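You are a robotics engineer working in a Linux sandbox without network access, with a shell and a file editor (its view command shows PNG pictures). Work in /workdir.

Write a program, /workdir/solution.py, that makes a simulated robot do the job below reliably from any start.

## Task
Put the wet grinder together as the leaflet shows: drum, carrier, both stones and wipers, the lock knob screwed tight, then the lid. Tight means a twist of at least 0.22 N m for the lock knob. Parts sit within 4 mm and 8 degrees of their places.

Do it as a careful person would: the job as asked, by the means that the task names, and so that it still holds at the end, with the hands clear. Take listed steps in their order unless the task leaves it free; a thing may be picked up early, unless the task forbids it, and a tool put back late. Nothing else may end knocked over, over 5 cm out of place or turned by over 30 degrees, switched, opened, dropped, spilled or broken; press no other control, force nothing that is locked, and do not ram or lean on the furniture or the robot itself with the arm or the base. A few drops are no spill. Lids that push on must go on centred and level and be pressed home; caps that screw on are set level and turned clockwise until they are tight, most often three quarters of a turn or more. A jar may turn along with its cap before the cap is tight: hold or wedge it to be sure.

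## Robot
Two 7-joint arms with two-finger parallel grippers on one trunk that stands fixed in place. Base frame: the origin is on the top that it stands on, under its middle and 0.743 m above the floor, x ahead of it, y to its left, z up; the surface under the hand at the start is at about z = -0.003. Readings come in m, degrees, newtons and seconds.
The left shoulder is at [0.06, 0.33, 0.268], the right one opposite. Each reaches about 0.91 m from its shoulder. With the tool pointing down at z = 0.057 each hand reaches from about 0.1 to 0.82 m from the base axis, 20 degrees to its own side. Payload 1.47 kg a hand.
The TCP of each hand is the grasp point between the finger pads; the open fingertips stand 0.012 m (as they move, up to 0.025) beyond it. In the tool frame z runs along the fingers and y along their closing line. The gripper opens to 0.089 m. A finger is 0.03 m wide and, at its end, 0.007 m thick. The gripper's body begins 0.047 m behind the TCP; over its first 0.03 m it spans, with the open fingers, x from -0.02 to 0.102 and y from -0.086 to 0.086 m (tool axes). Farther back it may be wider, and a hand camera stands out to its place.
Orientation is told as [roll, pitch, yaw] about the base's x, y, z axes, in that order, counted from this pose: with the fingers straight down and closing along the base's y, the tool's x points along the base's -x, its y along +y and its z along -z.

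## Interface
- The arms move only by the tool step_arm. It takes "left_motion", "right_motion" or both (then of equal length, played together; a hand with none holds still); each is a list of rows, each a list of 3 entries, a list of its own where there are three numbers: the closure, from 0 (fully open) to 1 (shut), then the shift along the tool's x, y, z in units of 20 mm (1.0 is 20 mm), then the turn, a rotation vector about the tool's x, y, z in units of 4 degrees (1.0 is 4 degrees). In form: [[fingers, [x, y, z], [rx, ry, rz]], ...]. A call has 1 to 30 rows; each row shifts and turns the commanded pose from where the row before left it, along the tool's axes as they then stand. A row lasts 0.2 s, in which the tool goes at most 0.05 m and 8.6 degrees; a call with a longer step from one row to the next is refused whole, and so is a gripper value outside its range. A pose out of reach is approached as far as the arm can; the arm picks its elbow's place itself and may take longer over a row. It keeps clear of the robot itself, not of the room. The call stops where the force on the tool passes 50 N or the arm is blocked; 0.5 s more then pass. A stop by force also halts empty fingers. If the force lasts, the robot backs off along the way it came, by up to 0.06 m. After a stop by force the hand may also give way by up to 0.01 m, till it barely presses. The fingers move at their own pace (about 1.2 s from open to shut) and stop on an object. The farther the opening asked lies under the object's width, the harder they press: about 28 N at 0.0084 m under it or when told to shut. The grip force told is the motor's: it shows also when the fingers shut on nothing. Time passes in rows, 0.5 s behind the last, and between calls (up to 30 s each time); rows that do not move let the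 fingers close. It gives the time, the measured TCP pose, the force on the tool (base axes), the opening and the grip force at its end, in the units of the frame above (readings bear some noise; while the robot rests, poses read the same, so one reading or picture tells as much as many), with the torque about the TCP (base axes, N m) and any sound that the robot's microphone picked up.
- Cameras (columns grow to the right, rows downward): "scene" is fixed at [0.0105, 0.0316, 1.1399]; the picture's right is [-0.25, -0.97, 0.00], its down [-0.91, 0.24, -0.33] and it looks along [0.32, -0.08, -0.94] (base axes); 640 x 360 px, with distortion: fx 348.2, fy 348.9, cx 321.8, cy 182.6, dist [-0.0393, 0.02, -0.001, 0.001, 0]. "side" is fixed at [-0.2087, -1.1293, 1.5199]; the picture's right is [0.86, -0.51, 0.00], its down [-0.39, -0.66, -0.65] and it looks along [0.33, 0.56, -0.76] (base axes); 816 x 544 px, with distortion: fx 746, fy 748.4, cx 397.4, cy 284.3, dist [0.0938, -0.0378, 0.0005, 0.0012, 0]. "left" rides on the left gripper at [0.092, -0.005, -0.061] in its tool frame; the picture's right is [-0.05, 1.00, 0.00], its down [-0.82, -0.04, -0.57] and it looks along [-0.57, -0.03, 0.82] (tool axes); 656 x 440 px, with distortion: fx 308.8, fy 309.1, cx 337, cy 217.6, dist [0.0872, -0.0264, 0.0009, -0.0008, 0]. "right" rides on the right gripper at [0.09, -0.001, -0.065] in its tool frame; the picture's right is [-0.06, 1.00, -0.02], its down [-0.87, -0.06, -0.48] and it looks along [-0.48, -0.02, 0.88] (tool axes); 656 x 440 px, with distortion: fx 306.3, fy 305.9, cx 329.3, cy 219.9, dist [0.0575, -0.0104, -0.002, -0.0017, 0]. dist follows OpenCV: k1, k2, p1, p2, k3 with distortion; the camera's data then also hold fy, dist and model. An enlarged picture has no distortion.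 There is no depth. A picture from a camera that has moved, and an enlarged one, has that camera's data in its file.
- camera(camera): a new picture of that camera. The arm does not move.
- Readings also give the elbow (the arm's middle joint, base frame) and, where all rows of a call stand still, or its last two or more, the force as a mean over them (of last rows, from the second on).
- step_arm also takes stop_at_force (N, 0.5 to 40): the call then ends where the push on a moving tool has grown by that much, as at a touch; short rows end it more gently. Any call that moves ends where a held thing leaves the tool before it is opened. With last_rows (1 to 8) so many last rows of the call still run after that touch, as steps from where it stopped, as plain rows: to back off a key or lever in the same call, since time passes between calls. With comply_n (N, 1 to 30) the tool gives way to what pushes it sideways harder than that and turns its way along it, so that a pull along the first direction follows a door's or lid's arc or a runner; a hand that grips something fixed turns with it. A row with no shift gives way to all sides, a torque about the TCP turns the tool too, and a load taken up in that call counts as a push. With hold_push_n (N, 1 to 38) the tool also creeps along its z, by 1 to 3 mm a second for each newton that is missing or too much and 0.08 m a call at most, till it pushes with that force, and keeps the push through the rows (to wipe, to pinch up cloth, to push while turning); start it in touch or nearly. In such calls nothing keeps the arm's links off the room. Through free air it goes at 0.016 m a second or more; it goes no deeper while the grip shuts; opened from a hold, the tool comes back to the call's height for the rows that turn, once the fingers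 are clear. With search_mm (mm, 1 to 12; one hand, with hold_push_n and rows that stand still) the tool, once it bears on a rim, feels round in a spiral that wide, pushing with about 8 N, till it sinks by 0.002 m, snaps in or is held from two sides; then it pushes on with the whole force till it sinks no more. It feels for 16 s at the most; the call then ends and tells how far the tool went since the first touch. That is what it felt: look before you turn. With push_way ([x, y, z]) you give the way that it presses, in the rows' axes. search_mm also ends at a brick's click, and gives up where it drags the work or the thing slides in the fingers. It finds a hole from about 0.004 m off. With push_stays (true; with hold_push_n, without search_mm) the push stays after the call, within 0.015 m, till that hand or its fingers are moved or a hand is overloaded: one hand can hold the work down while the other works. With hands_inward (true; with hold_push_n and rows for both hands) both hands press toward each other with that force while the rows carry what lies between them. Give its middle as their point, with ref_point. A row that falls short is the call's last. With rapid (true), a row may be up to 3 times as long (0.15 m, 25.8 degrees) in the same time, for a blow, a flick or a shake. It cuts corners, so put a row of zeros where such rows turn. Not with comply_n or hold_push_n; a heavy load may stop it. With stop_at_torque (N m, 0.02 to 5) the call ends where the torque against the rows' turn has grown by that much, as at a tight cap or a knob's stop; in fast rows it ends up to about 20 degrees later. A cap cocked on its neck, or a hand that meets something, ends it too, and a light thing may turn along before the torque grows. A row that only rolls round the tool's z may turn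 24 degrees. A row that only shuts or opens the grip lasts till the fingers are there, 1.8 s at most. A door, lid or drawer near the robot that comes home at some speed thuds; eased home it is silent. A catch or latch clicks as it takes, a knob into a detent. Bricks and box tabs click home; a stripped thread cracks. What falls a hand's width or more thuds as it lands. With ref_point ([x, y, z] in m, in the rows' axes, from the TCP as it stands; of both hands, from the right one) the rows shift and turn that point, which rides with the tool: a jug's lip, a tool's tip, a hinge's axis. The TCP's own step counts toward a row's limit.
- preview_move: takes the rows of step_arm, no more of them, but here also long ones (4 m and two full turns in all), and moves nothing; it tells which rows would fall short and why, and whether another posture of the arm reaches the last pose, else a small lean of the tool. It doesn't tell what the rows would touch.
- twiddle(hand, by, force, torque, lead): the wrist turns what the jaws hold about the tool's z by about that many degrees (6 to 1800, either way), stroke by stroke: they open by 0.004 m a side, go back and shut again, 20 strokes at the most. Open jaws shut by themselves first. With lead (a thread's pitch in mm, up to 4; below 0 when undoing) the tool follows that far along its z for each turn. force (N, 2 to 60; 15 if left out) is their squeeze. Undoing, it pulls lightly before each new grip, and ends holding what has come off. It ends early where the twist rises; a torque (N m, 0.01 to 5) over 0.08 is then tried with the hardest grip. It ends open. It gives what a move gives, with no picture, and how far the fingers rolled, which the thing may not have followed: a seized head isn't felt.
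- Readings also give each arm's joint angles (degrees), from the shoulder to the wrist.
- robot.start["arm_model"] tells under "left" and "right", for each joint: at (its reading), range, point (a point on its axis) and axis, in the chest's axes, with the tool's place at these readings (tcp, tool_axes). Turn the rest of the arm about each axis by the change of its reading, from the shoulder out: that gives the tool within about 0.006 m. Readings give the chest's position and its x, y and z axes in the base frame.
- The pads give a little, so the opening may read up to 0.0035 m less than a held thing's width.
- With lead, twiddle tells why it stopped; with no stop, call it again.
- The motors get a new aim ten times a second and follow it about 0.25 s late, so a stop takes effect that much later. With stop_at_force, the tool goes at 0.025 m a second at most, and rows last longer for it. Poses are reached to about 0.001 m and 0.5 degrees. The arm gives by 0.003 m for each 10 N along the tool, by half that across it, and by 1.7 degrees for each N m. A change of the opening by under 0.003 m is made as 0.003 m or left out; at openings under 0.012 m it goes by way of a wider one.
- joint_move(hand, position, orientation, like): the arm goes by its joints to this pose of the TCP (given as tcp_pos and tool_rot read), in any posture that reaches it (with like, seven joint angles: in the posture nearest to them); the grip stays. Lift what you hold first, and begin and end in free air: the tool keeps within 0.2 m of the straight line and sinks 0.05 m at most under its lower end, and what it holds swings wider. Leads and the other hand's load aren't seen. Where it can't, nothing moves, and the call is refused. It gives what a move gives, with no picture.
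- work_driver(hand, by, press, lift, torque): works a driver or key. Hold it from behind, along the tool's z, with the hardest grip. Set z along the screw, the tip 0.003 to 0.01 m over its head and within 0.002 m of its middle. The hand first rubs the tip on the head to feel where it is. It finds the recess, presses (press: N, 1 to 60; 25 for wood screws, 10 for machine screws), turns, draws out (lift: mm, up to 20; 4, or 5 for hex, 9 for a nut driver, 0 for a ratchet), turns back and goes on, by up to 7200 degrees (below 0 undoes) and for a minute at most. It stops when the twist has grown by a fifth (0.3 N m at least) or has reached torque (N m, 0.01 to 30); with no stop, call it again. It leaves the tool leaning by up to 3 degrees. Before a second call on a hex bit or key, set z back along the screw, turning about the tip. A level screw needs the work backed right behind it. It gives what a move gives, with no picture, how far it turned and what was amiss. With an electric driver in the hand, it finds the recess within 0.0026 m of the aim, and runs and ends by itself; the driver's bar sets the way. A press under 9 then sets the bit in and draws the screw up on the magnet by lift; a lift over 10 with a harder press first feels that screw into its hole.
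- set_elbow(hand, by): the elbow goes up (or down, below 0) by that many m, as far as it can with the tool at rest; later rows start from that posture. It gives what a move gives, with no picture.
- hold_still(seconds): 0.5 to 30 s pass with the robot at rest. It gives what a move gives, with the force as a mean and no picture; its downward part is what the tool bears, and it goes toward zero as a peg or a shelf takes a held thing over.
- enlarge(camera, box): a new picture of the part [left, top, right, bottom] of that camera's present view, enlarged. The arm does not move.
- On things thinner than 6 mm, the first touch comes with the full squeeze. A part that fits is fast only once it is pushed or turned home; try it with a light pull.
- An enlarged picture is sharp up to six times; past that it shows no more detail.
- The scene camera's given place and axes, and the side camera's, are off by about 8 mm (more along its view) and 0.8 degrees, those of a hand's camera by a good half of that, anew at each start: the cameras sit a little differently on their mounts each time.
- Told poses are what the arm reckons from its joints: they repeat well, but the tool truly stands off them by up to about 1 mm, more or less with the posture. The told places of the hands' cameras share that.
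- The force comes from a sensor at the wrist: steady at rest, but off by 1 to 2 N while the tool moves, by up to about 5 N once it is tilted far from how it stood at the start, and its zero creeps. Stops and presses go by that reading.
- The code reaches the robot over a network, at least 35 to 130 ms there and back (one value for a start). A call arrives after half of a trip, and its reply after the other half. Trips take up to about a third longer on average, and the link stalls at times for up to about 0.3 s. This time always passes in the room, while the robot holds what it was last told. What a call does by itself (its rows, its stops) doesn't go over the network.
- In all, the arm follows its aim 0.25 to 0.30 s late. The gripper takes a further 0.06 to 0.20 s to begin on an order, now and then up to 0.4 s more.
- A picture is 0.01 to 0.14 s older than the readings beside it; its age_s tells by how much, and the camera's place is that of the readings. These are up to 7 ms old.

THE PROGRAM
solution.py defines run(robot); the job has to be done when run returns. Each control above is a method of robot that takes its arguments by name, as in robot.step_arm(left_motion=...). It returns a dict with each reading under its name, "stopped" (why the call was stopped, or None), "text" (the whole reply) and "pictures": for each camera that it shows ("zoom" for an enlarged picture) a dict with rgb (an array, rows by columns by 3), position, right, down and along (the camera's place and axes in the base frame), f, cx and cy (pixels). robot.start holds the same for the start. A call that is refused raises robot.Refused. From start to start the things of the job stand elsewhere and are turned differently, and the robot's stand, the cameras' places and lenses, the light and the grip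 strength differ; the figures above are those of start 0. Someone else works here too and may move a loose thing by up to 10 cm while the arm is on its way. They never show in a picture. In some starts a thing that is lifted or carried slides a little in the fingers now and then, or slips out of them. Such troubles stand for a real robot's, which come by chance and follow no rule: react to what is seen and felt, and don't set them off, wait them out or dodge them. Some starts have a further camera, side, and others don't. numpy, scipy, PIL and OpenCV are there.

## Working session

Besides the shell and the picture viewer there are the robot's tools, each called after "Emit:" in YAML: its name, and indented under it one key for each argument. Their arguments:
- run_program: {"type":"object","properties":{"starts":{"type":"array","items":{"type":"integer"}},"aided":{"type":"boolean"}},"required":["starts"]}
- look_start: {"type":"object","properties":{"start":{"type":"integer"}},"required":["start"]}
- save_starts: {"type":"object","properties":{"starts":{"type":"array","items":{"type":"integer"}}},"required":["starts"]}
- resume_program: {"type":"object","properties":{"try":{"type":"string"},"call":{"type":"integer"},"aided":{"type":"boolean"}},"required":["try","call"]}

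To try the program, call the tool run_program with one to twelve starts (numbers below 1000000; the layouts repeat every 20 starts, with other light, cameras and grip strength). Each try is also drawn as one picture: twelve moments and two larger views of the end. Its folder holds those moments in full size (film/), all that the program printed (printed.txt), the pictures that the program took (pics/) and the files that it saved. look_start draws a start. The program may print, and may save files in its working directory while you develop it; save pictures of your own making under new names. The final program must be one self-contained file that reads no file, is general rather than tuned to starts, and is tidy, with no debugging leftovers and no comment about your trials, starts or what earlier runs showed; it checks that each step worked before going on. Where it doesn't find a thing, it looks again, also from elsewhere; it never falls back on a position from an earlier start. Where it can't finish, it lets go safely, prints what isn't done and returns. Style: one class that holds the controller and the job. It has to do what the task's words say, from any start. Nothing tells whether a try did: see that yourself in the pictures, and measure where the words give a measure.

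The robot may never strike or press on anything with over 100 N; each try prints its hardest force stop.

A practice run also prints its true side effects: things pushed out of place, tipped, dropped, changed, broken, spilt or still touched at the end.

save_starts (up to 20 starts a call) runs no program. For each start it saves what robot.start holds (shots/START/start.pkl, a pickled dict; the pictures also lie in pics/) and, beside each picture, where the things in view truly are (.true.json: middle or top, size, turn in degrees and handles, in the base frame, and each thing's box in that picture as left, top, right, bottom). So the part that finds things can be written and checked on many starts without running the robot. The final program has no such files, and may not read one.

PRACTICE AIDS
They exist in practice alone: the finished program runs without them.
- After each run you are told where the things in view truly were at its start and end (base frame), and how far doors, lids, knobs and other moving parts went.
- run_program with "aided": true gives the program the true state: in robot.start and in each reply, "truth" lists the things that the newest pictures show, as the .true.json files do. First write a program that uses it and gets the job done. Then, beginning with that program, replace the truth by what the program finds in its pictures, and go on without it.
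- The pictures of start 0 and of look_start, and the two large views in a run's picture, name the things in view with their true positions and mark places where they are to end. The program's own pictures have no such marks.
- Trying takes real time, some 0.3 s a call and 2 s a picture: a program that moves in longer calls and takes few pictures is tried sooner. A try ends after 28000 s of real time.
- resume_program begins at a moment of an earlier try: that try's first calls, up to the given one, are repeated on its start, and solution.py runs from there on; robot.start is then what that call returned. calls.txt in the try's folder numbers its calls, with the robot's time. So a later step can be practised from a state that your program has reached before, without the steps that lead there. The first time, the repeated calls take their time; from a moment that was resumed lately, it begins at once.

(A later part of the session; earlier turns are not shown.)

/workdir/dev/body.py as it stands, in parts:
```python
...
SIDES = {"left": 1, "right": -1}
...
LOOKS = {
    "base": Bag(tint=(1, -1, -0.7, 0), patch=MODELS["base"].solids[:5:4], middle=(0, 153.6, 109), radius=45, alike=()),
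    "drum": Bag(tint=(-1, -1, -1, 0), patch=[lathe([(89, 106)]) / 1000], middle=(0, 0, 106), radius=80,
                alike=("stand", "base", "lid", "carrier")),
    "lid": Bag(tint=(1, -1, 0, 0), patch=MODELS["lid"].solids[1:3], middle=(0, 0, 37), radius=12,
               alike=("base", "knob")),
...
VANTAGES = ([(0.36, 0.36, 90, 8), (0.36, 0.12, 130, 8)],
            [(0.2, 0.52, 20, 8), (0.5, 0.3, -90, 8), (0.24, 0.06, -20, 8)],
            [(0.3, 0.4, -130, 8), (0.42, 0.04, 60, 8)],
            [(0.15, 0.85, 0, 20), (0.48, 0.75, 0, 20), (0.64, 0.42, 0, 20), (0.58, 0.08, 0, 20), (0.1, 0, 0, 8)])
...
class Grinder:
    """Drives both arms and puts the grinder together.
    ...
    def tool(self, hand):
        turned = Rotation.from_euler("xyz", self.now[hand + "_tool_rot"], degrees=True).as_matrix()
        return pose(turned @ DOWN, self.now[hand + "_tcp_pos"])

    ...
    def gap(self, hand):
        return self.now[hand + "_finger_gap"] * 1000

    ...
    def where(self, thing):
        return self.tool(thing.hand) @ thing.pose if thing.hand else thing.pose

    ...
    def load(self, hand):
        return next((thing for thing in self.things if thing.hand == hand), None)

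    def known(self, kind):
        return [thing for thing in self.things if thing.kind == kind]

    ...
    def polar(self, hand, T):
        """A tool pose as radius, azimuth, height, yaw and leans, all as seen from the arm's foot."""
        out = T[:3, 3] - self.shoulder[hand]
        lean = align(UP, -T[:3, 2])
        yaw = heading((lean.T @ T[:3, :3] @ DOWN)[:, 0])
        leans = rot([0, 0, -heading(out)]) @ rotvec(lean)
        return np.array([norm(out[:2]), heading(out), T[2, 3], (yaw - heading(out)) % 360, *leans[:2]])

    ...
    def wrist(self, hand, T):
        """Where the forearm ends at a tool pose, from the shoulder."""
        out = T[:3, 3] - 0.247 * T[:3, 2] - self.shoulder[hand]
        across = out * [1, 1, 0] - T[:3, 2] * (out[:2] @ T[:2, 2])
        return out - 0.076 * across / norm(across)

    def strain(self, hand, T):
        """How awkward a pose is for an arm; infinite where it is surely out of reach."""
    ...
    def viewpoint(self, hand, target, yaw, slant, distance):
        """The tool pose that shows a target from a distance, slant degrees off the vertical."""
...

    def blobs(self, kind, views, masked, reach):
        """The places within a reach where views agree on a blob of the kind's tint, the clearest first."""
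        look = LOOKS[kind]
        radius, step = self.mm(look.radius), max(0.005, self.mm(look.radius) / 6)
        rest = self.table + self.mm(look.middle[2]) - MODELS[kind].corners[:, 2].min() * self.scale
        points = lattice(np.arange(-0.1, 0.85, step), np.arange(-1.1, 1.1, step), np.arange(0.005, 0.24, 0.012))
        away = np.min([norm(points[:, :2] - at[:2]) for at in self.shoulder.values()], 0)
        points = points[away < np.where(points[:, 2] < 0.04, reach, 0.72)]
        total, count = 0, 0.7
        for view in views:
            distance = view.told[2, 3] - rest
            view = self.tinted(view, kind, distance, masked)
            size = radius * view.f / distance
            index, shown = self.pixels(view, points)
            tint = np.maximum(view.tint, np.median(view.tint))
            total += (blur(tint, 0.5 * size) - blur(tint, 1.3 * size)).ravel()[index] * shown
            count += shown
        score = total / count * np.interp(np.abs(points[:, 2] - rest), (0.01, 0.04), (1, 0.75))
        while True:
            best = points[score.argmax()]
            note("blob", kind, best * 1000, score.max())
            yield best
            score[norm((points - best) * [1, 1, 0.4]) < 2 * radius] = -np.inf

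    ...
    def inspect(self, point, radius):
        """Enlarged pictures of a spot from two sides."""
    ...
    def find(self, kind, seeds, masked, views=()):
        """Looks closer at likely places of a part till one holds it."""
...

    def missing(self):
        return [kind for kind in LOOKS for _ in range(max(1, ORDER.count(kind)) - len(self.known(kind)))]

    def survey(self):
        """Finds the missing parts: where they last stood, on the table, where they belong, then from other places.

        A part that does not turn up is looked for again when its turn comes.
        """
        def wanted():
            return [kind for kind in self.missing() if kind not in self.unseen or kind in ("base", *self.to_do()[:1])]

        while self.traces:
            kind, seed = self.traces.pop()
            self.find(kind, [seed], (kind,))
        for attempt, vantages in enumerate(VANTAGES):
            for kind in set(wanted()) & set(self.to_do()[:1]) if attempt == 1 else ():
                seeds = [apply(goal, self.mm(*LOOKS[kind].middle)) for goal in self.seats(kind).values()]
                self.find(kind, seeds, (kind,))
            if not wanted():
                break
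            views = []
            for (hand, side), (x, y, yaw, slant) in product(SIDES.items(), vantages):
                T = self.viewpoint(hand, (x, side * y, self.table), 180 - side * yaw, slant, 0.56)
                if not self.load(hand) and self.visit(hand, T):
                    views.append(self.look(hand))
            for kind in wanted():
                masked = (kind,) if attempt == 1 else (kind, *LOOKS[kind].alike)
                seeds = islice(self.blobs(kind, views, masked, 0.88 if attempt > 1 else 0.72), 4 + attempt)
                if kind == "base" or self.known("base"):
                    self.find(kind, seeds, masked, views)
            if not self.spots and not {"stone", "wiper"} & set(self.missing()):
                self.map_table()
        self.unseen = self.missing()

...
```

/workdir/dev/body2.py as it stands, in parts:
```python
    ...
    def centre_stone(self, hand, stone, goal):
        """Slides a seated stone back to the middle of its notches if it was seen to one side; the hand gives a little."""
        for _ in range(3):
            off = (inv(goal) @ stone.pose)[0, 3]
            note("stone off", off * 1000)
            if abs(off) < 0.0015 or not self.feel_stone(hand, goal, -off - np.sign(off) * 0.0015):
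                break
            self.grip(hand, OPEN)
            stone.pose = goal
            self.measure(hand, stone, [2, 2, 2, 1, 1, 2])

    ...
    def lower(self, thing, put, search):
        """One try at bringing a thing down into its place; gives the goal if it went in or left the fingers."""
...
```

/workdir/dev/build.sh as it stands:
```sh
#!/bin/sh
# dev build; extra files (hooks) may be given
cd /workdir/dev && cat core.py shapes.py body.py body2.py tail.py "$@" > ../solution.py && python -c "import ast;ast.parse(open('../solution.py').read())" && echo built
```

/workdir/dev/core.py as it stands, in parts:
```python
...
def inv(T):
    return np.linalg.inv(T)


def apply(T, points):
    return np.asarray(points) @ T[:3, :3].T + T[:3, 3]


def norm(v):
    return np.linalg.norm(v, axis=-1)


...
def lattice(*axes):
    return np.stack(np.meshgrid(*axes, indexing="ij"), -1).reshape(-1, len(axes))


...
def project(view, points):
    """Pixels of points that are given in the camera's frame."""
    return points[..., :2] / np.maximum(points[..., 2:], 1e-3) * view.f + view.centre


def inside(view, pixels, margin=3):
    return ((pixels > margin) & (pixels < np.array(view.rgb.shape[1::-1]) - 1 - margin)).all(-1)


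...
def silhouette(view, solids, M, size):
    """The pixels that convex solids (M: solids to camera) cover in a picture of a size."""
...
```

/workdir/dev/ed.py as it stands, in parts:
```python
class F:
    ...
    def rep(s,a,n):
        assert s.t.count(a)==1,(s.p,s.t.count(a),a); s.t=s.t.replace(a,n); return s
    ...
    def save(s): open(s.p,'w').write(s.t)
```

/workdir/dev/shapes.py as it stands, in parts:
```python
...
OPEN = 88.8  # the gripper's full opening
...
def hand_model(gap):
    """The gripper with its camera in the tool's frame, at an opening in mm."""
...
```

```bash
cd /workdir/dev; cat core.py
```

```text
"""Assembles a table-top wet grinder: drum, carrier, stones, wipers, lock knob and lid.

Every part is found in the hand cameras by fitting the edges of its shape to the picture.
Shapes are given in mm at nominal size; the size of the actual set is measured on the base.
"""
from contextlib import suppress
from functools import cache
from itertools import combinations_with_replacement, islice, product
from types import SimpleNamespace as Bag

import cv2
import numpy as np
from scipy.spatial import ConvexHull
from scipy.spatial.transform import Rotation

# ---------------------------------------------------------------- poses

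DOWN = np.diag([-1.0, 1.0, -1.0])
UP = np.array([0.0, 0.0, 1.0])


def rot(degrees):
    return Rotation.from_rotvec(degrees, degrees=True).as_matrix()


def rotvec(R):
    return Rotation.from_matrix(R[:3, :3]).as_rotvec(degrees=True)


def pose(R=np.eye(3), p=(0, 0, 0)):
    T = np.eye(4)
    T[:3, :3], T[:3, 3] = R, p
    return T


def shift(x=0.0, y=0.0, z=0.0):
    return pose(p=(x, y, z))


def turn(x=0.0, y=0.0, z=0.0):
    return pose(rot([x, y, z]))


def nudge(step):
    """The pose for a shift in mm and a turn in degrees."""
    return pose(rot(step[3:6]), np.asarray(step[:3]) / 1000)


def sized(scale):
    return np.diag([scale, scale, scale, 1.0])


def inv(T):
    return np.linalg.inv(T)


def apply(T, points):
    return np.asarray(points) @ T[:3, :3].T + T[:3, 3]


def norm(v):
    return np.linalg.norm(v, axis=-1)


def heading(v):
    return np.degrees(np.arctan2(v[1], v[0]))


def angle(a, b):
    return np.degrees(np.arctan2(norm(np.cross(a, b)), a @ b))


def wrap(degrees, period=360.0):
    return (degrees + period / 2) % period - period / 2


def align(a, b):
    """The smallest rotation that takes direction a to direction b."""
    axis = np.cross(a, b)
    return rot(axis / max(norm(axis), 1e-12) * angle(a, b))


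def between(A, B, share):
    D = inv(A) @ B
    return A @ pose(rot(rotvec(D) * share), D[:3, 3] * share)


def facing(yaw, lean=(0, 0, 0)):
    """The tool pointing down, turned by yaw and then leaned by a rotation vector."""
    return rot(lean) @ rot([0, 0, yaw]) @ DOWN


def lattice(*axes):
    return np.stack(np.meshgrid(*axes, indexing="ij"), -1).reshape(-1, len(axes))


# ---------------------------------------------------------------- shapes

def box(x0, x1, y0, y1, z0, z1):
    return np.array([[x, y, z] for x in (x0, x1) for y in (y0, y1) for z in (z0, z1)], float)


def lathe(profile, sides=48):
    a = np.arange(sides) * 2 * np.pi / sides
    return np.vstack([np.c_[r * np.cos(a), r * np.sin(a), np.full(sides, z)] for r, z in profile])


def slab(half_x, half_y, radii, levels, steps=4):
    """A rectangle with round corners at each (inset, z) of levels."""
    a = (np.arange(4)[:, None] + np.linspace(0, 1, steps + 1)).ravel() * np.pi / 2
    radius = np.repeat(np.broadcast_to(radii, 4), steps + 1)[:, None]
    middles = np.repeat([[1, 1], [-1, 1], [-1, -1], [1, -1]], steps + 1, 0) * ([half_x, half_y] - radius)
    return np.vstack([np.c_[middles + (radius - inset) * np.c_[np.cos(a), np.sin(a)], np.full(len(a), z)]
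                      for inset, z in levels])


def extrude(outline_yz, x0, x1):
    return np.array([[x, y, z] for x in (x0, x1) for y, z in outline_yz], float)


def paired(solids):
    """The solids and their copies half a turn about z."""
    return [*solids, *(solid * [-1, -1, 1] for solid in solids)]


def make_model(solids, loops=(), bulk=(), step=2.0):
    """Edge samples and faces of convex solids.

    Loops are closed lines on faces that look up. Bulk takes room and hides things, but is not fitted.
    """
    parts = [*solids, *bulk]
    corners = np.vstack([*parts, *loops])
    planes, edges, first = [], [], 0
    for k, solid in enumerate(parts):
        hull = ConvexHull(solid)
        faces = hull.equations
        planes.append(np.unique(np.round(faces, 5), axis=0))
        for f, (triangle, neighbours) in enumerate(zip(hull.simplices + first, hull.neighbors)):
            for c, g in enumerate(neighbours):
                if g > f and faces[f, :3] @ faces[g, :3] < 0.9999:
                    edges.append((triangle[c - 1], triangle[c - 2], k, *faces[f, :3], *faces[g, :3]))
        first += len(solid)
    for loop in loops:
        edges += [(first + c, first + (c + 1) % len(loop), -1, *UP, *UP) for c in range(len(loop))]
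        first += len(loop)
    edges = np.array(edges)
    i, j, owner = edges[:, :3].astype(int).T
    length = norm(corners[j] - corners[i])
    count = np.maximum(1, np.round(length / np.where(owner < len(solids), step, 4))).astype(int)
    e = np.repeat(np.arange(len(edges)), count)
    t = np.concatenate([(np.arange(n) + 0.5) / n for n in count])[:, None]
    points = corners[i[e]] * (1 - t) + corners[j[e]] * t
    shown = owner[e] < len(solids)
    for k, faces in enumerate(planes):
        shown &= ((points @ faces[:, :3].T + faces[:, 3]).max(1) > 0.05) | (owner[e] == k) | (owner[e] < 0)
    e = e[shown]
    return Bag(points=points[shown] / 1000, along=(corners[j[e]] - corners[i[e]]) / length[e, None],
               n1=edges[e, 3:6], n2=edges[e, 6:9], drawn=owner[e] < 0,
               weight=np.minimum(1, length[e] / count[e] / step), cloud=points / 1000, corners=corners / 1000,
               solids=[s / 1000 for s in parts], planes=[faces * [1, 1, 1, 0.001] for faces in planes],
               bounds=np.array([[s.min(0), s.max(0)] for s in parts]) / 1000)


def clearance(model, points, limit=0.02):
    """About how near the points come to the model, up to a limit; below zero inside."""
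    points = points[((points > model.bounds.min((0, 1)) - limit) & (points < model.bounds.max((0, 1)) + limit)).all(1)]
    for faces, (low, high) in zip(model.planes, model.bounds if len(points) else ()):
        near = points[((points > low - limit) & (points < high + limit)).all(1)]
        if len(near):
            limit = min(limit, (near @ faces[:, :3].T + faces[:, 3]).max(1).min())
        if limit < 0:
            break
    return limit


def hidden(model, eye, points):
    """Which sight lines from the eye to the points pass through the model."""
    ray = points - eye
    end = 1 - 0.0004 / norm(ray)
    hit = np.zeros(len(points), bool)
    for faces in model.planes:
        rate = ray @ faces[:, :3].T
        t = -(faces[:, :3] @ eye + faces[:, 3] + 0.00005) / np.where(np.abs(rate) < 1e-12, 1e-12, rate)
        enter, leave = np.where(rate < 0, t, 0).max(1), np.where(rate >= 0, t, 1e9).min(1)
        hit |= (0 < enter) & (enter < leave) & (enter < end)
    return hit


# ---------------------------------------------------------------- pictures

def camera_pose(picture):
    U, _, Vt = np.linalg.svd(np.c_[picture["right"], picture["down"], picture["along"]])
    return pose(U @ Vt, picture["position"])


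def make_view(picture):
    return Bag(rgb=picture["rgb"], told=camera_pose(picture), f=picture["f"],
               centre=np.array([picture["cx"], picture["cy"]]) - 0.5, screens=[],
               image=cv2.GaussianBlur(np.sqrt(picture["rgb"].astype(np.float32) / 255), (0, 0), 0.8))


def project(view, points):
    """Pixels of points that are given in the camera's frame."""
    return points[..., :2] / np.maximum(points[..., 2:], 1e-3) * view.f + view.centre


def inside(view, pixels, margin=3):
    return ((pixels > margin) & (pixels < np.array(view.rgb.shape[1::-1]) - 1 - margin)).all(-1)


def sample(image, pixels):
    pixels = pixels.astype(np.float32)
    return cv2.remap(image, pixels[..., 0], pixels[..., 1], cv2.INTER_LINEAR, borderMode=cv2.BORDER_REPLICATE)


def shrunk(view, factor):
    """A view at a lower resolution."""
    rgb = cv2.resize(view.rgb, None, fx=factor, fy=factor, interpolation=cv2.INTER_AREA)
    return Bag(**{**vars(view), "rgb": rgb, "f": view.f * factor, "centre": (view.centre + 0.5) * factor - 0.5})


def blur(image, sigma):
    return cv2.GaussianBlur(image, (0, 0), sigma)


def tint_map(rgb, weights):
    """A weighted sum of red less green, green less blue, brightness and speckle."""
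    red, green, blue = np.log(rgb.astype(np.float32) + 4).transpose(2, 0, 1)
    speckle = np.sqrt(np.abs(cv2.cornerMinEigenVal(green, 3)))
    return np.dstack([red - green, green - blue, green, speckle]) @ np.float32(weights)


def silhouette(view, solids, M, size):
    """The pixels that convex solids (M: solids to camera) cover in a picture of a size."""
    mask = np.zeros(size, np.uint8)
    for solid in solids:
        points = apply(M, solid)
        if points[:, 2].min() > 0.01:
            cv2.fillConvexPoly(mask, cv2.convexHull(np.int32(project(view, points) * 8)), 255, cv2.LINE_AA, 3)
    return mask.astype(np.float32) / 255


def outline(view, model, M):
    """The edge samples of a model (M: model to camera) that a view shows, their pixels and pixel normals."""
    eye = inv(M)[:3, 3]
    front1, front2 = (((eye - model.points) * n).sum(1) > 0 for n in (model.n1, model.n2))
    k = np.flatnonzero((front1 != front2) | (front1 & model.drawn))
    k = k[inside(view, project(view, apply(M, model.points[k])))]
    k = k[~hidden(model, eye, model.points[k])]
    for screen, to_screen in view.screens:
        k = k[~hidden(screen, to_screen[:3, 3], apply(to_screen @ M, model.points[k]))]
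    pixels = project(view, apply(M, model.points[k]))
    tangent = project(view, apply(M, model.points[k] + model.along[k] * 1e-4)) - pixels
    return k, pixels, tangent[:, ::-1] * [1, -1] / np.maximum(norm(tangent), 1e-9)[:, None]


def edge_offsets(image, pixels, normals, reach, margin):
    """How far along each normal the likeliest edge lies, and how strong it is.

    An edge counts only as far as it stands out from the calmer of its margins, so speckle does not.
    """
    count = int(np.ceil(reach))
    steps = np.arange(-count, count + 1)
    line = pixels[:, None] + np.arange(-count - margin - 3, count + margin + 4)[:, None] * normals[:, None]
    profile = sum(sample(image, line + a * normals[:, None, ::-1] * [1, -1]) for a in range(-2, 3)) / 5
    slope = norm(profile[:, 2:] - profile[:, :-2]) / 2
    k = np.arange(len(steps)) + margin + 2
    before, here, after = slope[:, k - 1], slope[:, k], slope[:, k + 1]
    total = np.pad(slope.cumsum(1), ((0, 0), (1, 0)))
    unrest = np.minimum(total[:, k - 2] - total[:, k - 2 - margin], total[:, k + 3 + margin] - total[:, k + 3]) / margin
    strength = np.maximum(0, here - 2.5 * np.maximum(0, unrest - 0.003))
    strength *= (here >= before) & (here > after) & (here > 0.004)
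    best = np.arange(len(pixels)), (np.sqrt(strength) * np.exp(-1.1 * (steps / reach) ** 2)).argmax(1)
    bend = np.minimum(before[best] - 2 * here[best] + after[best], -1e-9)
    return steps[best[1]] + np.clip(0.5 * (before[best] - after[best]) / bend, -1, 1), strength[best]


def narrowing(widest, narrowest):
    """Reaches for the rounds of a fit."""
    return [*np.geomspace(widest, narrowest, 2 + int(3.2 * np.log(widest / narrowest))), narrowest]


def fit(sights, place, spread, reaches):
    """Fits models to the edges in views.

    sights lists (view, model); place(x) gives each one's model-to-camera matrix; spread is how far each
    entry of x is expected to stray from zero; reaches tells, round by round, how many mm away edges are
    sought. Returns x and, for each sight, how much outline it shows and how much of that lies on an edge.
    """
    x, prior = np.zeros(len(spread)), np.diag(1 / np.asarray(spread, float) ** 2)
    for reach in reaches:
        shown, agreed = np.zeros((2, len(sights)))
        Ms = np.array(place(x))
        dMs = np.array([np.array(place(x + 1e-3 * e)) - Ms for e in np.eye(len(x))]) * 1e3
        rows = [np.zeros((0, len(x) + 2))]
        for n, ((view, model), M) in enumerate(zip(sights, Ms)):
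            k, pixels, normals = outline(view, model, M)
            if len(k) < 5:
                continue
            points = np.c_[model.points[k], np.ones(len(k))]
            seen = points @ M[:3].T
            per_mm = view.f / seen[:, 2].mean() / 1000
            window = max(1.5, reach * per_mm)
            offset, strength = edge_offsets(view.image, pixels, normals, window, 3 + int(4 * per_mm))
            lever = np.c_[normals, -(normals * seen[:, :2]).sum(1) / seen[:, 2]] * view.f / seen[:, 2:]
            jacobian = np.einsum("ka,jab,kb->kj", lever, dMs[:, n, :3], points, optimize=True)
            weight = 0.2 * np.minimum(1, strength / 0.02) * model.weight[k]
            rows.append(np.c_[jacobian * 3 / window, offset * 3 / window, weight])
            shown[n] = model.weight[k].sum()
            agreed[n] = model.weight[k] @ ((strength > 0.006) & (np.abs(offset) < 0.7 * window))
        rows = np.vstack(rows)
        A, b, step = rows[:, :-2], rows[:, -2], np.zeros(len(x))
        for harshness in (0.3, 0.3, 1, 1, 1):
            weighted = A.T * rows[:, -1] / (1 + harshness * (b - A @ step) ** 2)
            step = np.linalg.solve(weighted @ A + prior, weighted @ b - prior @ x)
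        x = x + step
    return x, shown, agreed
```

```bash
cd /workdir/dev; cat > cov.py <<'EOF'
import pickle,sys,types,numpy as np,cv2
src=''.join(open(f).read() for f in ('core.py','shapes.py','body.py','body2.py'))
exec(src); note=show=lambda *a:None
np.set_printoptions(suppress=True,linewidth=200,precision=2)
def make(s):
    r=Bag(start=pickle.load(open(f'../shots/{s}/start.pkl','rb'))); return Grinder(r)
if __name__=='__main__':
  for s in (0,8,13):
    g=make(s)
    for vs in VANTAGES:
        out=[]
        for (hand,side),(x,y,yaw,slant) in product(SIDES.items(),vs):
            T=g.viewpoint(hand,(x,side*y,g.table),180-side*yaw,slant,0.56)
            out.append('%.2f/%.2f'%(g.strain(hand,T),norm(g.wrist(hand,T))))
        print(s,out)
  print(g.shoulder, g.lens['left'].f, g.lens['left'].rgb.shape)
  T=g.viewpoint('left',(0.48,0.75,0),180,20,0.56); print(T, g.polar('left',T), (T@g.mount['left'])[:3,3])
EOF
python cov.py; grep -n "VANTAGES = " -A4 final_v[1-5].py | cut -c1-150
```

```text
0 ['0.60/0.48', '1.13/0.55', '0.58/0.50', '1.09/0.56']
0 ['0.12/0.41', '1.09/0.58', '0.12/0.44', '0.09/0.43', '0.93/0.57', '0.13/0.46']
0 ['0.90/0.51', '0.75/0.53', '0.78/0.50', '0.80/0.56']
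0 ['inf/0.66', 'inf/0.72', 'inf/0.71', 'inf/0.70', '0.00/0.44', 'inf/0.69', 'inf/0.74', 'inf/0.74', 'inf/0.73', '0.04/0.46']
8 ['0.58/0.49', '1.11/0.56', '0.58/0.49', '1.11/0.55']
8 ['0.10/0.42', '0.98/0.57', '0.10/0.45', '0.11/0.42', '1.04/0.58', '0.11/0.45']
8 ['0.81/0.50', '0.77/0.55', '0.86/0.50', '0.75/0.54']
8 ['inf/0.67', 'inf/0.73', 'inf/0.72', 'inf/0.71', '0.00/0.44', 'inf/0.67', 'inf/0.73', 'inf/0.72', 'inf/0.71', '0.00/0.44']
13 ['0.65/0.51', '1.17/0.57', '0.64/0.49', '1.18/0.56']
13 ['0.09/0.42', '0.83/0.54', '0.09/0.44', '0.13/0.40', '1.03/0.57', '0.13/0.43']
13 ['0.72/0.48', '0.87/0.57', '0.87/0.50', '0.79/0.54']
13 ['inf/0.68', 'inf/0.73', 'inf/0.73', 'inf/0.72', '0.00/0.45', 'inf/0.66', 'inf/0.71', 'inf/0.71', 'inf/0.70', '0.00/0.43']
{'left': array([0.06, 0.33, 0.27]), 'right': array([ 0.06, -0.33,  0.27])} 312.6 (440, 656, 3)
[[ 0.66  0.75  0.05  0.52]
 [ 0.75 -0.66  0.06  0.85]
 [ 0.08  0.   -1.    0.45]
 [ 0.    0.    0.    1.  ]] [  0.69  48.56   0.45 179.94  -0.    -4.55] [0.58 0.92 0.53]
final_v1.py:483:VANTAGES = ([(0.36, 0.36, 90, 8), (0.36, 0.12, 130, 8)],
final_v1.py-484-            [(0.2, 0.52, 20, 8), (0.5, 0.3, -90, 8), (0.24, 0.06, -20, 8)],
final_v1.py-485-            [(0.3, 0.4, -130, 8), (0.42, 0.04, 60, 8)],
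final_v1.py-486-            [(0.15, 0.85, 0, 20), (0.48, 0.75, 0, 20), (0.64, 0.42, 0, 20), (0.58, 0.08, 0, 20), (0.1, 0, 0, 8)])
final_v1.py-487-
--
final_v2.py:484:VANTAGES = ([(0.36, 0.36, 90, 8), (0.36, 0.12, 130, 8)],
final_v2.py-485-            [(0.2, 0.52, 20, 8), (0.5, 0.3, -90, 8), (0.24, 0.06, -20, 8)],
final_v2.py-486-            [(0.3, 0.4, -130, 8), (0.42, 0.04, 60, 8)],
final_v2.py-487-            [(0.15, 0.85, 0, 20), (0.48, 0.75, 0, 20), (0.64, 0.42, 0, 20), (0.58, 0.08, 0, 20), (0.1, 0, 0, 8)])
final_v2.py-488-
--
final_v3.py:486:VANTAGES = ([(0.36, 0.36, 90, 8), (0.36, 0.12, 130, 8)],
final_v3.py-487-            [(0.2, 0.52, 20, 8), (0.5, 0.3, -90, 8), (0.24, 0.06, -20, 8)],
final_v3.py-488-            [(0.3, 0.4, -130, 8), (0.42, 0.04, 60, 8)],
final_v3.py-489-            [(0.15, 0.85, 0, 20), (0.48, 0.75, 0, 20), (0.64, 0.42, 0, 20), (0.58, 0.08, 0, 20), (0.1, 0, 0, 8)])
final_v3.py-490-
--
final_v4.py:486:VANTAGES = ([(0.36, 0.36, 90, 8), (0.36, 0.12, 130, 8)],
final_v4.py-487-            [(0.2, 0.52, 20, 8), (0.5, 0.3, -90, 8), (0.24, 0.06, -20, 8)],
final_v4.py-488-            [(0.3, 0.4, -130, 8), (0.42, 0.04, 60, 8)],
final_v4.py-489-            [(0.15, 0.85, 0, 20), (0.48, 0.75, 0, 20), (0.64, 0.42, 0, 20), (0.58, 0.08, 0, 20), (0.1, 0, 0, 8)])
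final_v4.py-490-
--
final_v5.py:486:VANTAGES = ([(0.36, 0.36, 90, 8), (0.36, 0.12, 130, 8)],
final_v5.py-487-            [(0.2, 0.52, 20, 8), (0.5, 0.3, -90, 8), (0.24, 0.06, -20, 8)],
final_v5.py-488-            [(0.3, 0.4, -130, 8), (0.42, 0.04, 60, 8)],
final_v5.py-489-            [(0.15, 0.85, 0, 20), (0.48, 0.75, 0, 20), (0.64, 0.42, 0, 20), (0.58, 0.08, 0, 20), (0.1, 0, 0, 8)])
final_v5.py-490-
```

```bash
cd /workdir/dev; cat > cov2.py <<'EOF'
from cov import *
import cov
gs=[make(s) for s in range(0,20,2)]
g=gs[4]
xs,ys=np.arange(-0.1,0.85,0.02),np.arange(-1.1,1.1,0.02)
P=lattice(xs,ys,[0.03])
away=np.min([norm(P[:,:2]-at[:2]) for at in g.shoulder.values()],0)
def shown(g,hand,v):
    x,y,yaw,slant=v; side=SIDES[hand]
    T=g.viewpoint(hand,(x,side*y,g.table),180-side*yaw,slant,0.56)
    if g.strain(hand,T)==np.inf: return np.zeros(len(P),bool)
    C=T@g.mount[hand]; L=g.lens[hand]
    q=apply(inv(C),P); px=project(L,q); ok=inside(L,px,20)&(q[:,2]>0)&(norm(q)<0.8)
    m=cv2.dilate(silhouette(L,hand_model(89).solids,inv(C)@T,L.rgb.shape[:2]),np.ones((21,21)))
    c,r=np.where(ok[:,None],np.round(px),0).astype(int).T
    return ok&(m[r,c]==0)
def worst(v):
    x,y,yaw,slant=v
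    return max(g.strain(h,g.viewpoint(h,(x,s*y,g.table),180-s*yaw,slant,0.56)) for g in gs for h,s in SIDES.items())
def picture(V):
    ims=[]
    for vs in V:
        n=sum(shown(g,h,v)*1 for h in SIDES for v in vs)
        col=np.array([[0,0,255],[0,200,255],[0,200,0]],np.uint8)[np.minimum(n,2)]
        col[away>0.72]//=2; col[away>0.88]=0
        ims.append(cv2.resize(col.reshape(len(xs),len(ys),3)[::-1,::-1],None,fx=5,fy=5,interpolation=0))
    cv2.imwrite('m.png',np.vstack([np.hstack(ims[:2]),np.hstack(ims[2:4])]))
if __name__=='__main__':
    picture(VANTAGES)
    for xy in ((0.15,0.8),(0.48,0.72),(0.64,0.42),(0.58,0.08)):
        for slant in (15,22,30,38):
            print(xy,slant,[round(worst((*xy,yaw,slant)),2) for yaw in (-155,-140,-120,120,140,155)])
EOF
python cov2.py
```

```text
(0.15, 0.8) 15 [np.float64(1.54), np.float64(1.62), np.float64(1.81), np.float64(1.77), np.float64(1.71), np.float64(1.65)]
(0.15, 0.8) 22 [np.float64(1.17), np.float64(1.01), np.float64(0.91), np.float64(0.93), np.float64(1.03), np.float64(1.18)]
(0.15, 0.8) 30 [np.float64(0.75), np.float64(0.61), np.float64(0.58), np.float64(0.58), np.float64(0.61), np.float64(0.75)]
(0.15, 0.8) 38 [np.float64(0.81), np.float64(0.64), np.float64(0.49), np.float64(0.49), np.float64(0.64), np.float64(0.81)]
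(0.48, 0.72) 15 [inf, inf, inf, inf, inf, inf]
(0.48, 0.72) 22 [np.float64(1.48), np.float64(1.86), np.float64(3.05), np.float64(3.07), np.float64(2.01), np.float64(1.5)]
(0.48, 0.72) 30 [np.float64(1.02), np.float64(0.89), np.float64(0.89), np.float64(0.9), np.float64(0.89), np.float64(1.03)]
(0.48, 0.72) 38 [np.float64(0.81), np.float64(0.64), np.float64(0.66), np.float64(0.67), np.float64(0.64), np.float64(0.81)]
(0.64, 0.42) 15 [inf, inf, inf, inf, inf, inf]
(0.64, 0.42) 22 [np.float64(1.92), np.float64(2.52), np.float64(3.74), np.float64(3.76), np.float64(2.67), np.float64(2.14)]
(0.64, 0.42) 30 [np.float64(1.06), np.float64(0.94), np.float64(0.94), np.float64(0.95), np.float64(0.94), np.float64(1.07)]
(0.64, 0.42) 38 [np.float64(0.81), np.float64(0.64), np.float64(0.71), np.float64(0.72), np.float64(0.64), np.float64(0.81)]
(0.58, 0.08) 15 [inf, inf, inf, inf, inf, inf]
(0.58, 0.08) 22 [np.float64(1.49), np.float64(2.04), np.float64(3.24), np.float64(3.26), np.float64(2.19), np.float64(1.67)]
(0.58, 0.08) 30 [np.float64(1.03), np.float64(0.9), np.float64(0.9), np.float64(0.91), np.float64(0.9), np.float64(1.04)]
(0.58, 0.08) 38 [np.float64(0.81), np.float64(0.64), np.float64(0.67), np.float64(0.68), np.float64(0.64), np.float64(0.81)]
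```

View /workdir/dev/m.png

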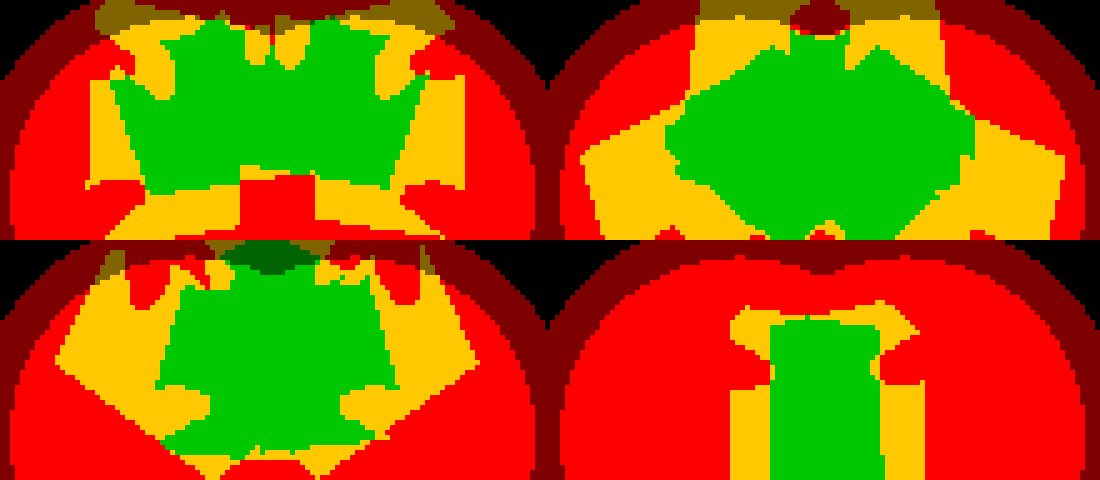

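```bash
cd /workdir/dev; cat > cov3.py <<'EOF'
from cov2 import *
far=[(0.15, 0.8, 135, 30), (0.48, 0.72, -135, 30), (0.64, 0.42, 135, 30), (0.58, 0.08, 135, 30), (0.1, 0, 0, 8)]
far2=[(0.15, 0.8, -135, 30), (0.48, 0.72, 135, 30), (0.64, 0.42, -135, 30), (0.58, 0.08, -135, 30), (0.1, 0, 0, 8)]
far3=[(0.15, 0.8, 135, 30), (0.48, 0.72, 135, 30), (0.64, 0.42, 135, 30), (0.58, 0.08, 135, 30), (0.1, 0, 0, 8)]
r2=[*VANTAGES[2],(0.52,0.62,135,30)]
picture([far,far2,far3,r2])
for v in far+far2+r2:
    T=g.viewpoint('left',(v[0],v[1],0),180-v[2],v[3],0.56); print(v,round(worst(v),2),g.polar('left',T))
EOF
python cov3.py
```

```text
(0.15, 0.8, 135, 30) 0.59 [ 0.33 63.54  0.43 45.01  2.56 -2.56]
(0.48, 0.72, -135, 30) 0.87 [  0.43  56.09   0.43 314.98  -2.56  -2.56]
(0.64, 0.42, 135, 30) 0.92 [ 0.44 -3.86  0.43 45.02  2.56 -2.56]
(0.58, 0.08, 135, 30) 0.89 [  0.43 -38.59   0.43  45.02   2.56  -2.56]
(0.1, 0, 0, 8) 0.08 [  0.34 -83.31   0.46 180.     0.   -18.38]
(0.15, 0.8, -135, 30) 0.59 [  0.33  95.02   0.43 314.99  -2.56  -2.56]
(0.48, 0.72, 135, 30) 0.88 [ 0.43 29.89  0.43 45.02  2.56 -2.56]
(0.64, 0.42, -135, 30) 0.92 [  0.44  21.71   0.43 314.98  -2.56  -2.56]
(0.58, 0.08, -135, 30) 0.89 [  0.43 -12.56   0.43 314.98  -2.56  -2.56]
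(0.1, 0, 0, 8) 0.08 [  0.34 -83.31   0.46 180.     0.   -18.38]
(0.3, 0.4, -130, 8) 0.93 [  0.24  18.42   0.46 309.99  14.09  11.81]
(0.42, 0.04, 60, 8) 0.92 [  0.47 -40.09   0.46 120.01 -15.92  -9.19]
(0.52, 0.62, 135, 30) 0.78 [ 0.4  18.53  0.43 45.02  2.56 -2.56]
```

View /workdir/dev/m.png

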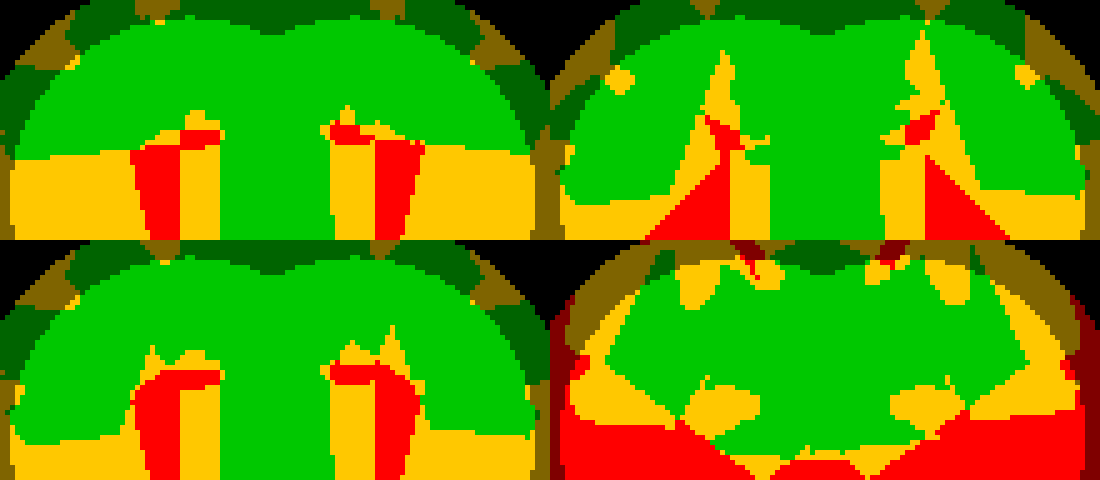

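```bash
cd /workdir/dev; cp body.py body_v7.py; cp body2.py body2_v7.py; cat ed.py; python - <<'EOF'
import json,glob
for s in (0,8,13):
    for f in glob.glob(f'../shots/{s}/**/*scene*.true.json',recursive=True):
        d=json.load(open(f)); d=d if isinstance(d,list) else d.get('things',d)
        for t in d:
            if 'leaf' in str(t).lower()[:60]: print(s,str(t)[:300])
EOF
```

```text
class F:
    def __init__(s,p): s.p=p; s.t=open(p).read()
    def rep(s,a,n):
        assert s.t.count(a)==1,(s.p,s.t.count(a),a); s.t=s.t.replace(a,n); return s
    def cut(s,a,b,n=''):
        i=s.t.index(a); j=s.t.index(b,i); s.t=s.t[:i]+n+s.t[j:]; return s
    def save(s): open(s.p,'w').write(s.t)
```

```bash
cd /workdir/dev; python - <<'EOF'
from ed import F
(F('body.py')
.rep("""            [(0.15, 0.85, 0, 20), (0.48, 0.75, 0, 20), (0.64, 0.42, 0, 20), (0.58, 0.08, 0, 20), (0.1, 0, 0, 8)])
""","""            [(0.15, 0.8, 135, 30), (0.48, 0.72, 135, 30), (0.64, 0.42, 135, 30), (0.58, 0.08, 135, 30), (0.1, 0, 0, 8)])
""")
.rep('''    def blobs(self, kind, views, masked, reach):
        """The places within a reach where views agree on a blob of the kind's tint, the clearest first."""
''','''    def blobs(self, kind, views, masked, centres, reach):
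        """The places within a reach of centres where views agree on a blob of the kind's tint, the clearest first."""
''')
.rep("for at in self.shoulder.values()], 0)\n        points = points[away","for at in centres], 0)\n        points = points[away")
.rep('''    def missing(self):
''','''    def vicinity(self, kind, spot):
        """A spot, then the likeliest places for a kind of part in wider views of it."""
        yield spot
        views = self.inspect(spot, 0.15)
        if views:
            yield from islice(self.blobs(kind, views, (kind, *LOOKS[kind].alike), [spot], 0.13), 2)

    def missing(self):
''')
.rep('''        """Finds the missing parts: where they last stood, on the table, where they belong, then from other places.
''','''        """Finds the missing parts: near where they last stood, on the table, where they belong, then from elsewhere.
''')
.rep("self.find(kind, [seed], (kind,))","self.find(kind, self.vicinity(kind, seed), (kind,))")
.rep('''                seeds = islice(self.blobs(kind, views, masked, 0.88 if attempt > 1 else 0.72), 4 + attempt)
                if kind == "base" or self.known("base"):
                    self.find(kind, seeds, masked, views)
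''','''                seeds = self.blobs(kind, views, masked, self.shoulder.values(), 0.88 if attempt > 1 else 0.72)
                if kind == "base" or self.known("base"):
                    self.find(kind, islice(seeds, 4 + attempt), masked, views)
''')
.save())
F('body2.py').rep('''"""Slides a seated stone back to the middle of its notches if it was seen to one side; the hand gives a little."""''','''"""Slides a seated stone to the middle of its notches if it was seen to one side; the hand gives a little."""''').save()
EOF
./build.sh; python - <<'EOF'
from PIL import Image
a=Image.open('/workdir/start0/pics/000_side.png'); a.save('/workdir/dev/m.png')
EOF
```

```text
built
```

View /workdir/dev/m.png

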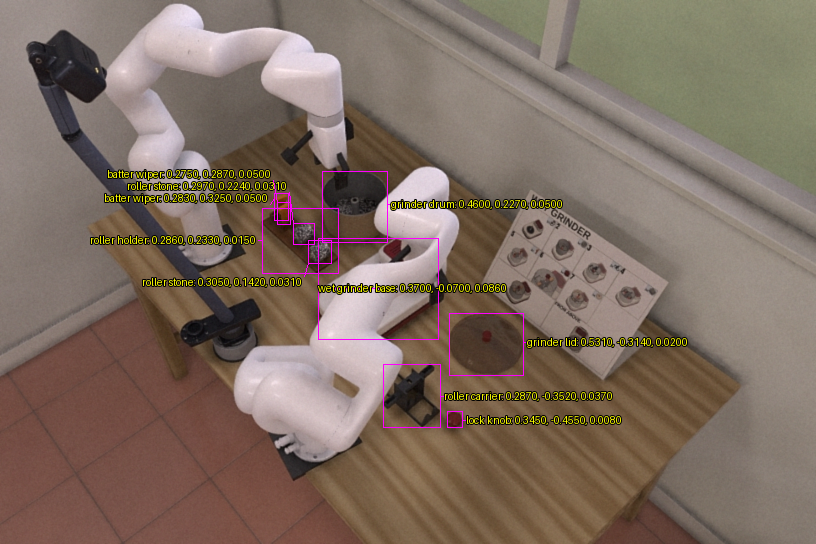

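Emit:
run_program:
  starts: [808]
  aided: true

```text
start 808: the program ran to its end; ended at 1000 s after 388 calls; force stops 0; side effects: none; picture: runs/078_start808/film.png
truly, at the start (base frame, m): wet grinder base middle [0.497, -0.218, 0.088], turned -72.0 degrees; grinder drum middle [0.492, 0.061, 0.049], turned -74.0 degrees; roller carrier middle [0.374, -0.542, 0.035], turned -74.0 degrees; roller stone middle [0.21, 0.031, 0.028], turned -166.0 degrees; roller stone middle [0.231, -0.055, 0.028], turned -166.0 degrees; batter wiper middle [0.161, 0.162, 0.048], turned 100.0 degrees; batter wiper middle [0.167, 0.112, 0.048], turned 120.0 degrees; grinder lid middle [0.588, -0.538, 0.016], turned -66.0 degrees; lock knob middle [0.461, -0.655, 0.003], turned -55.0 degrees; roller holder middle [0.207, 0.043, 0.011], turned -76.0 degrees
truly, at the end (base frame, m): wet grinder base middle [0.497, -0.218, 0.088], turned -72.0 degrees; grinder drum middle [0.439, -0.238, 0.128], turned -54.0 degrees; roller carrier middle [0.438, -0.238, 0.129], turned -71.0 degrees; roller stone middle [0.423, -0.192, 0.107], turned -71.0 degrees; roller stone middle [0.455, -0.284, 0.107], turned 109.0 degrees; batter wiper middle [0.378, -0.258, 0.132], turned -72.0 degrees; batter wiper middle [0.498, -0.217, 0.132], turned 110.0 degrees; grinder lid middle [0.439, -0.238, 0.205], turned 101.0 degrees; lock knob middle [0.438, -0.237, 0.185], turned 161.0 degrees
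The grinder is assembled.
```

```bash
cd /workdir/runs/078_start808; ls *.pkl; grep -n -i "mishap" log.txt; tail -25 log.txt | cut -c1-170
```

```text
d001.pkl
d002.pkl
d003.pkl
d004.pkl
d007.pkl
d012.pkl
d051.pkl
state0178.pkl
state0213.pkl
state0235.pkl
state0261.pkl
state0287.pkl
state0311.pkl
state0334.pkl
state0361.pkl
[339] v043 measure knob share 1.00 [-0.21  0.66 -0.2   0.01 -0.01  0.04]
[341] descended None [-0.01 -0.35 -0.07] [-17.8, 29.0, -21.8, 117.2, 17.8, 36.9, -117.0]
[343] grip 32.4 32.9088 28.5 [-0.6, -0.1, 0.2]
[344] v044 hold knob share 1.00 [ 0.31  0.    0.04 -0.02  0.12 -0.27]
[345] lifted 32.4 [-0.6, 0.2, -0.7] None
[348] v045 hold knob share 1.00 [ 0.29 -0.28  0.01 -0.15 -0.06 -0.15]
[349] v046 measure base share 0.97 [-0.21  0.74 -0.   -0.   -0.   -0.  ]
[351] lowered knob 0.0 stopped in row 23 (right hand): the force on the tool changed by as much as [-0.15 -0.6   7.71] [-0.2, 0.2, 0.4] [-0.07, -0.07, 0.02]
[353] pulled [ 438.4 -236.8  212.9] [ 438.4 -236.8  212.9] stopped in row 7 (right hand): the force on the tool changed by as much as  [-0.5, 0.6, -0.5]
[354] twiddle 360.0 None [ 438.1 -236.8  211.3] 0.0193 48.8
[355] twiddle 950.0 None [ 437.9 -237.2  206.4] 0.0193 48.8
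[356] twiddle 462.0 the twist at the wrist rose to the torque asked for [ 438.2 -237.1  204.2] 0.0193 48.8
[361] v047 measure knob share 1.00 [ 0.16 -0.21  1.18 -0.01 -0.05 -1.09]
[361] == install lid try 1 cpu 79
[363] plan lid right puts 0.7277 24.901 40.901 [  0.57 -21.45   0.05  53.31  -0.     0.  ]
[367] v048 measure lid share 0.91 [-0.14  0.62 -0.38 -0.04 -0.03 -0.12]
[369] descended None [-0.09 -0.26 -0.07] [-14.7, 32.0, -7.4, 104.0, 5.7, 44.3, 123.3]
[371] grip 24.1 24.901 28.2 [-0.7, 0.0, 0.3]
[372] v049 hold lid share 0.85 [-0.   -0.42  0.2   0.04  0.02 -0.02]
[373] lifted 24.1 [-0.5, 0.0, -1.2] None
[377] v050 hold lid share 0.78 [ 0.09  0.13  0.12 -0.09  0.03 -0.02]
[378] v051 measure drum share 0.53 [ 0.39 -0.78  0.32 -0.05 -0.07  0.01]
[382] lowered lid 0.0 None [-0.41  0.49  0.72] [-0.7, 0.4, -1.3] [-0.09, -0.11, 0.02]
[387] v052 measure lid share 0.86 [ 1.14 -0.75 -0.69 -0.01 -0.46 -0.26]
[388] real 847.1694 cpu 82.0075
```

```bash
cd /workdir/dev; cat > hook_re.py <<'EOF'

def setup(g):
    g.asked={h:g.tool(h) for h in SIDES}; g.closure={h:max(0,1-g.gap(h)/OPEN) for h in SIDES}
EOF
python resume.py 078_start808 361 hook_re.py
```

```text
built
```

Emit:
resume_program:
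  try: "077_start808"
  call: 368
  aided: true

```text
start 808: the program ran to its end; ended at 1045 s after 56 calls; force stops 0; side effects: none; picture: runs/079_start808/film.png
truly, at the start (base frame, m): wet grinder base middle [0.497, -0.218, 0.088], turned -72.0 degrees; grinder drum middle [0.492, 0.061, 0.049], turned -74.0 degrees; roller carrier middle [0.374, -0.542, 0.035], turned -74.0 degrees; roller stone middle [0.21, 0.031, 0.028], turned -166.0 degrees; roller stone middle [0.231, -0.055, 0.028], turned -166.0 degrees; batter wiper middle [0.161, 0.162, 0.048], turned 100.0 degrees; batter wiper middle [0.167, 0.112, 0.048], turned 120.0 degrees; grinder lid middle [0.588, -0.538, 0.016], turned -66.0 degrees; lock knob middle [0.461, -0.655, 0.003], turned -55.0 degrees; roller holder middle [0.207, 0.043, 0.011], turned -76.0 degrees
truly, at the end (base frame, m): wet grinder base middle [0.497, -0.218, 0.088], turned -72.0 degrees; grinder drum middle [0.438, -0.238, 0.128], turned -53.0 degrees; roller carrier middle [0.438, -0.237, 0.129], turned -72.0 degrees; roller stone middle [0.422, -0.192, 0.107], turned -72.0 degrees; roller stone middle [0.452, -0.282, 0.107], turned 108.0 degrees; batter wiper middle [0.378, -0.257, 0.132], turned -72.0 degrees; batter wiper middle [0.499, -0.217, 0.132], turned 108.0 degrees; grinder lid middle [0.438, -0.238, 0.205], turned -169.0 degrees; lock knob middle [0.438, -0.237, 0.185], turned 130.0 degrees
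Trying again: the lid is no longer where it was
The grinder is assembled.
```

```bash
cd /workdir/dev; grep -v guess ../runs/079_start808/log.txt | cut -c1-170 | head -16; cat > hook_far.py <<'EOF'

VANTAGES=([],[],VANTAGES[3])
Grinder.vicinity=lambda self,kind,spot: []
_blobs=Grinder.blobs
Grinder.blobs=lambda self,kind,views,*a: _blobs(self,kind,views,*a) if views else iter(())
EOF
python resume.py 078_start808 361 hook_re.py hook_far.py
```

```text
[362] == install lid try 1 cpu 1
[364] plan lid right puts 0.7277 24.901 40.901 [  0.57 -21.45   0.05  53.31  -0.     0.  ]
[367] v000 measure lid share 0.18 [ 0.16  1.05  0.02 -0.04 -0.01 -0.05]
[367] MISHAP the lid is no longer where it was
[375] v001 rejected lid share 0.27 [ 641.55 -604.02   88.8   109.12   53.43]
[381] blob lid [ 630. -605.   29.] 0.3797
[387] v002 found lid share 0.91 [ 631.12 -603.07   -8.79    0.41    1.64]
[387] == install lid try 1 cpu 6
[389] plan lid right puts 1.6499 24.901 40.901 [  0.63 -25.57   0.05 327.21  -0.     0.  ]
[393] v003 measure lid share 0.91 [-0.42 -0.3   0.13  0.23 -0.21  0.2 ]
[396] descended None [ 0.18  0.49 -0.37] [-36.4, 43.8, 14.3, 84.7, -12.5, 52.8, -140.0]
[398] grip 24.1 24.901 27.6 [-0.8, 0.3, -0.1]
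[399] v004 hold lid share 0.86 [-0.09 -0.23 -0.05 -0.01 -0.01 -0.02]
[400] lifted 24.1 [-0.4, 0.0, -1.2] None
[404] v005 hold lid share 0.80 [ 0.02 -0.14  0.3   0.    0.1  -0.01]
[405] v006 measure drum share 0.49 [-0.66 -0.93  0.12 -0.06 -0.07  0.  ]
built
```

Emit:
resume_program:
  try: "077_start808"
  call: 368
  aided: true

```text
start 808: the program ran to its end; ended at 1098 s after 82 calls; force stops 0; side effects: none; picture: runs/080_start808/film.png
truly, at the start (base frame, m): wet grinder base middle [0.497, -0.218, 0.088], turned -72.0 degrees; grinder drum middle [0.492, 0.061, 0.049], turned -74.0 degrees; roller carrier middle [0.374, -0.542, 0.035], turned -74.0 degrees; roller stone middle [0.21, 0.031, 0.028], turned -166.0 degrees; roller stone middle [0.231, -0.055, 0.028], turned -166.0 degrees; batter wiper middle [0.161, 0.162, 0.048], turned 100.0 degrees; batter wiper middle [0.167, 0.112, 0.048], turned 120.0 degrees; grinder lid middle [0.588, -0.538, 0.016], turned -66.0 degrees; lock knob middle [0.461, -0.655, 0.003], turned -55.0 degrees; roller holder middle [0.207, 0.043, 0.011], turned -76.0 degrees
truly, at the end (base frame, m): wet grinder base middle [0.497, -0.218, 0.088], turned -72.0 degrees; grinder drum middle [0.438, -0.238, 0.128], turned -53.0 degrees; roller carrier middle [0.438, -0.237, 0.129], turned -72.0 degrees; roller stone middle [0.452, -0.282, 0.107], turned 108.0 degrees; batter wiper middle [0.378, -0.257, 0.132], turned -72.0 degrees; batter wiper middle [0.499, -0.217, 0.132], turned 108.0 degrees; grinder lid middle [0.438, -0.238, 0.205], turned -169.0 degrees; lock knob middle [0.438, -0.237, 0.185], turned 130.0 degrees
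Trying again: the lid is no longer where it was
The grinder is assembled.
```

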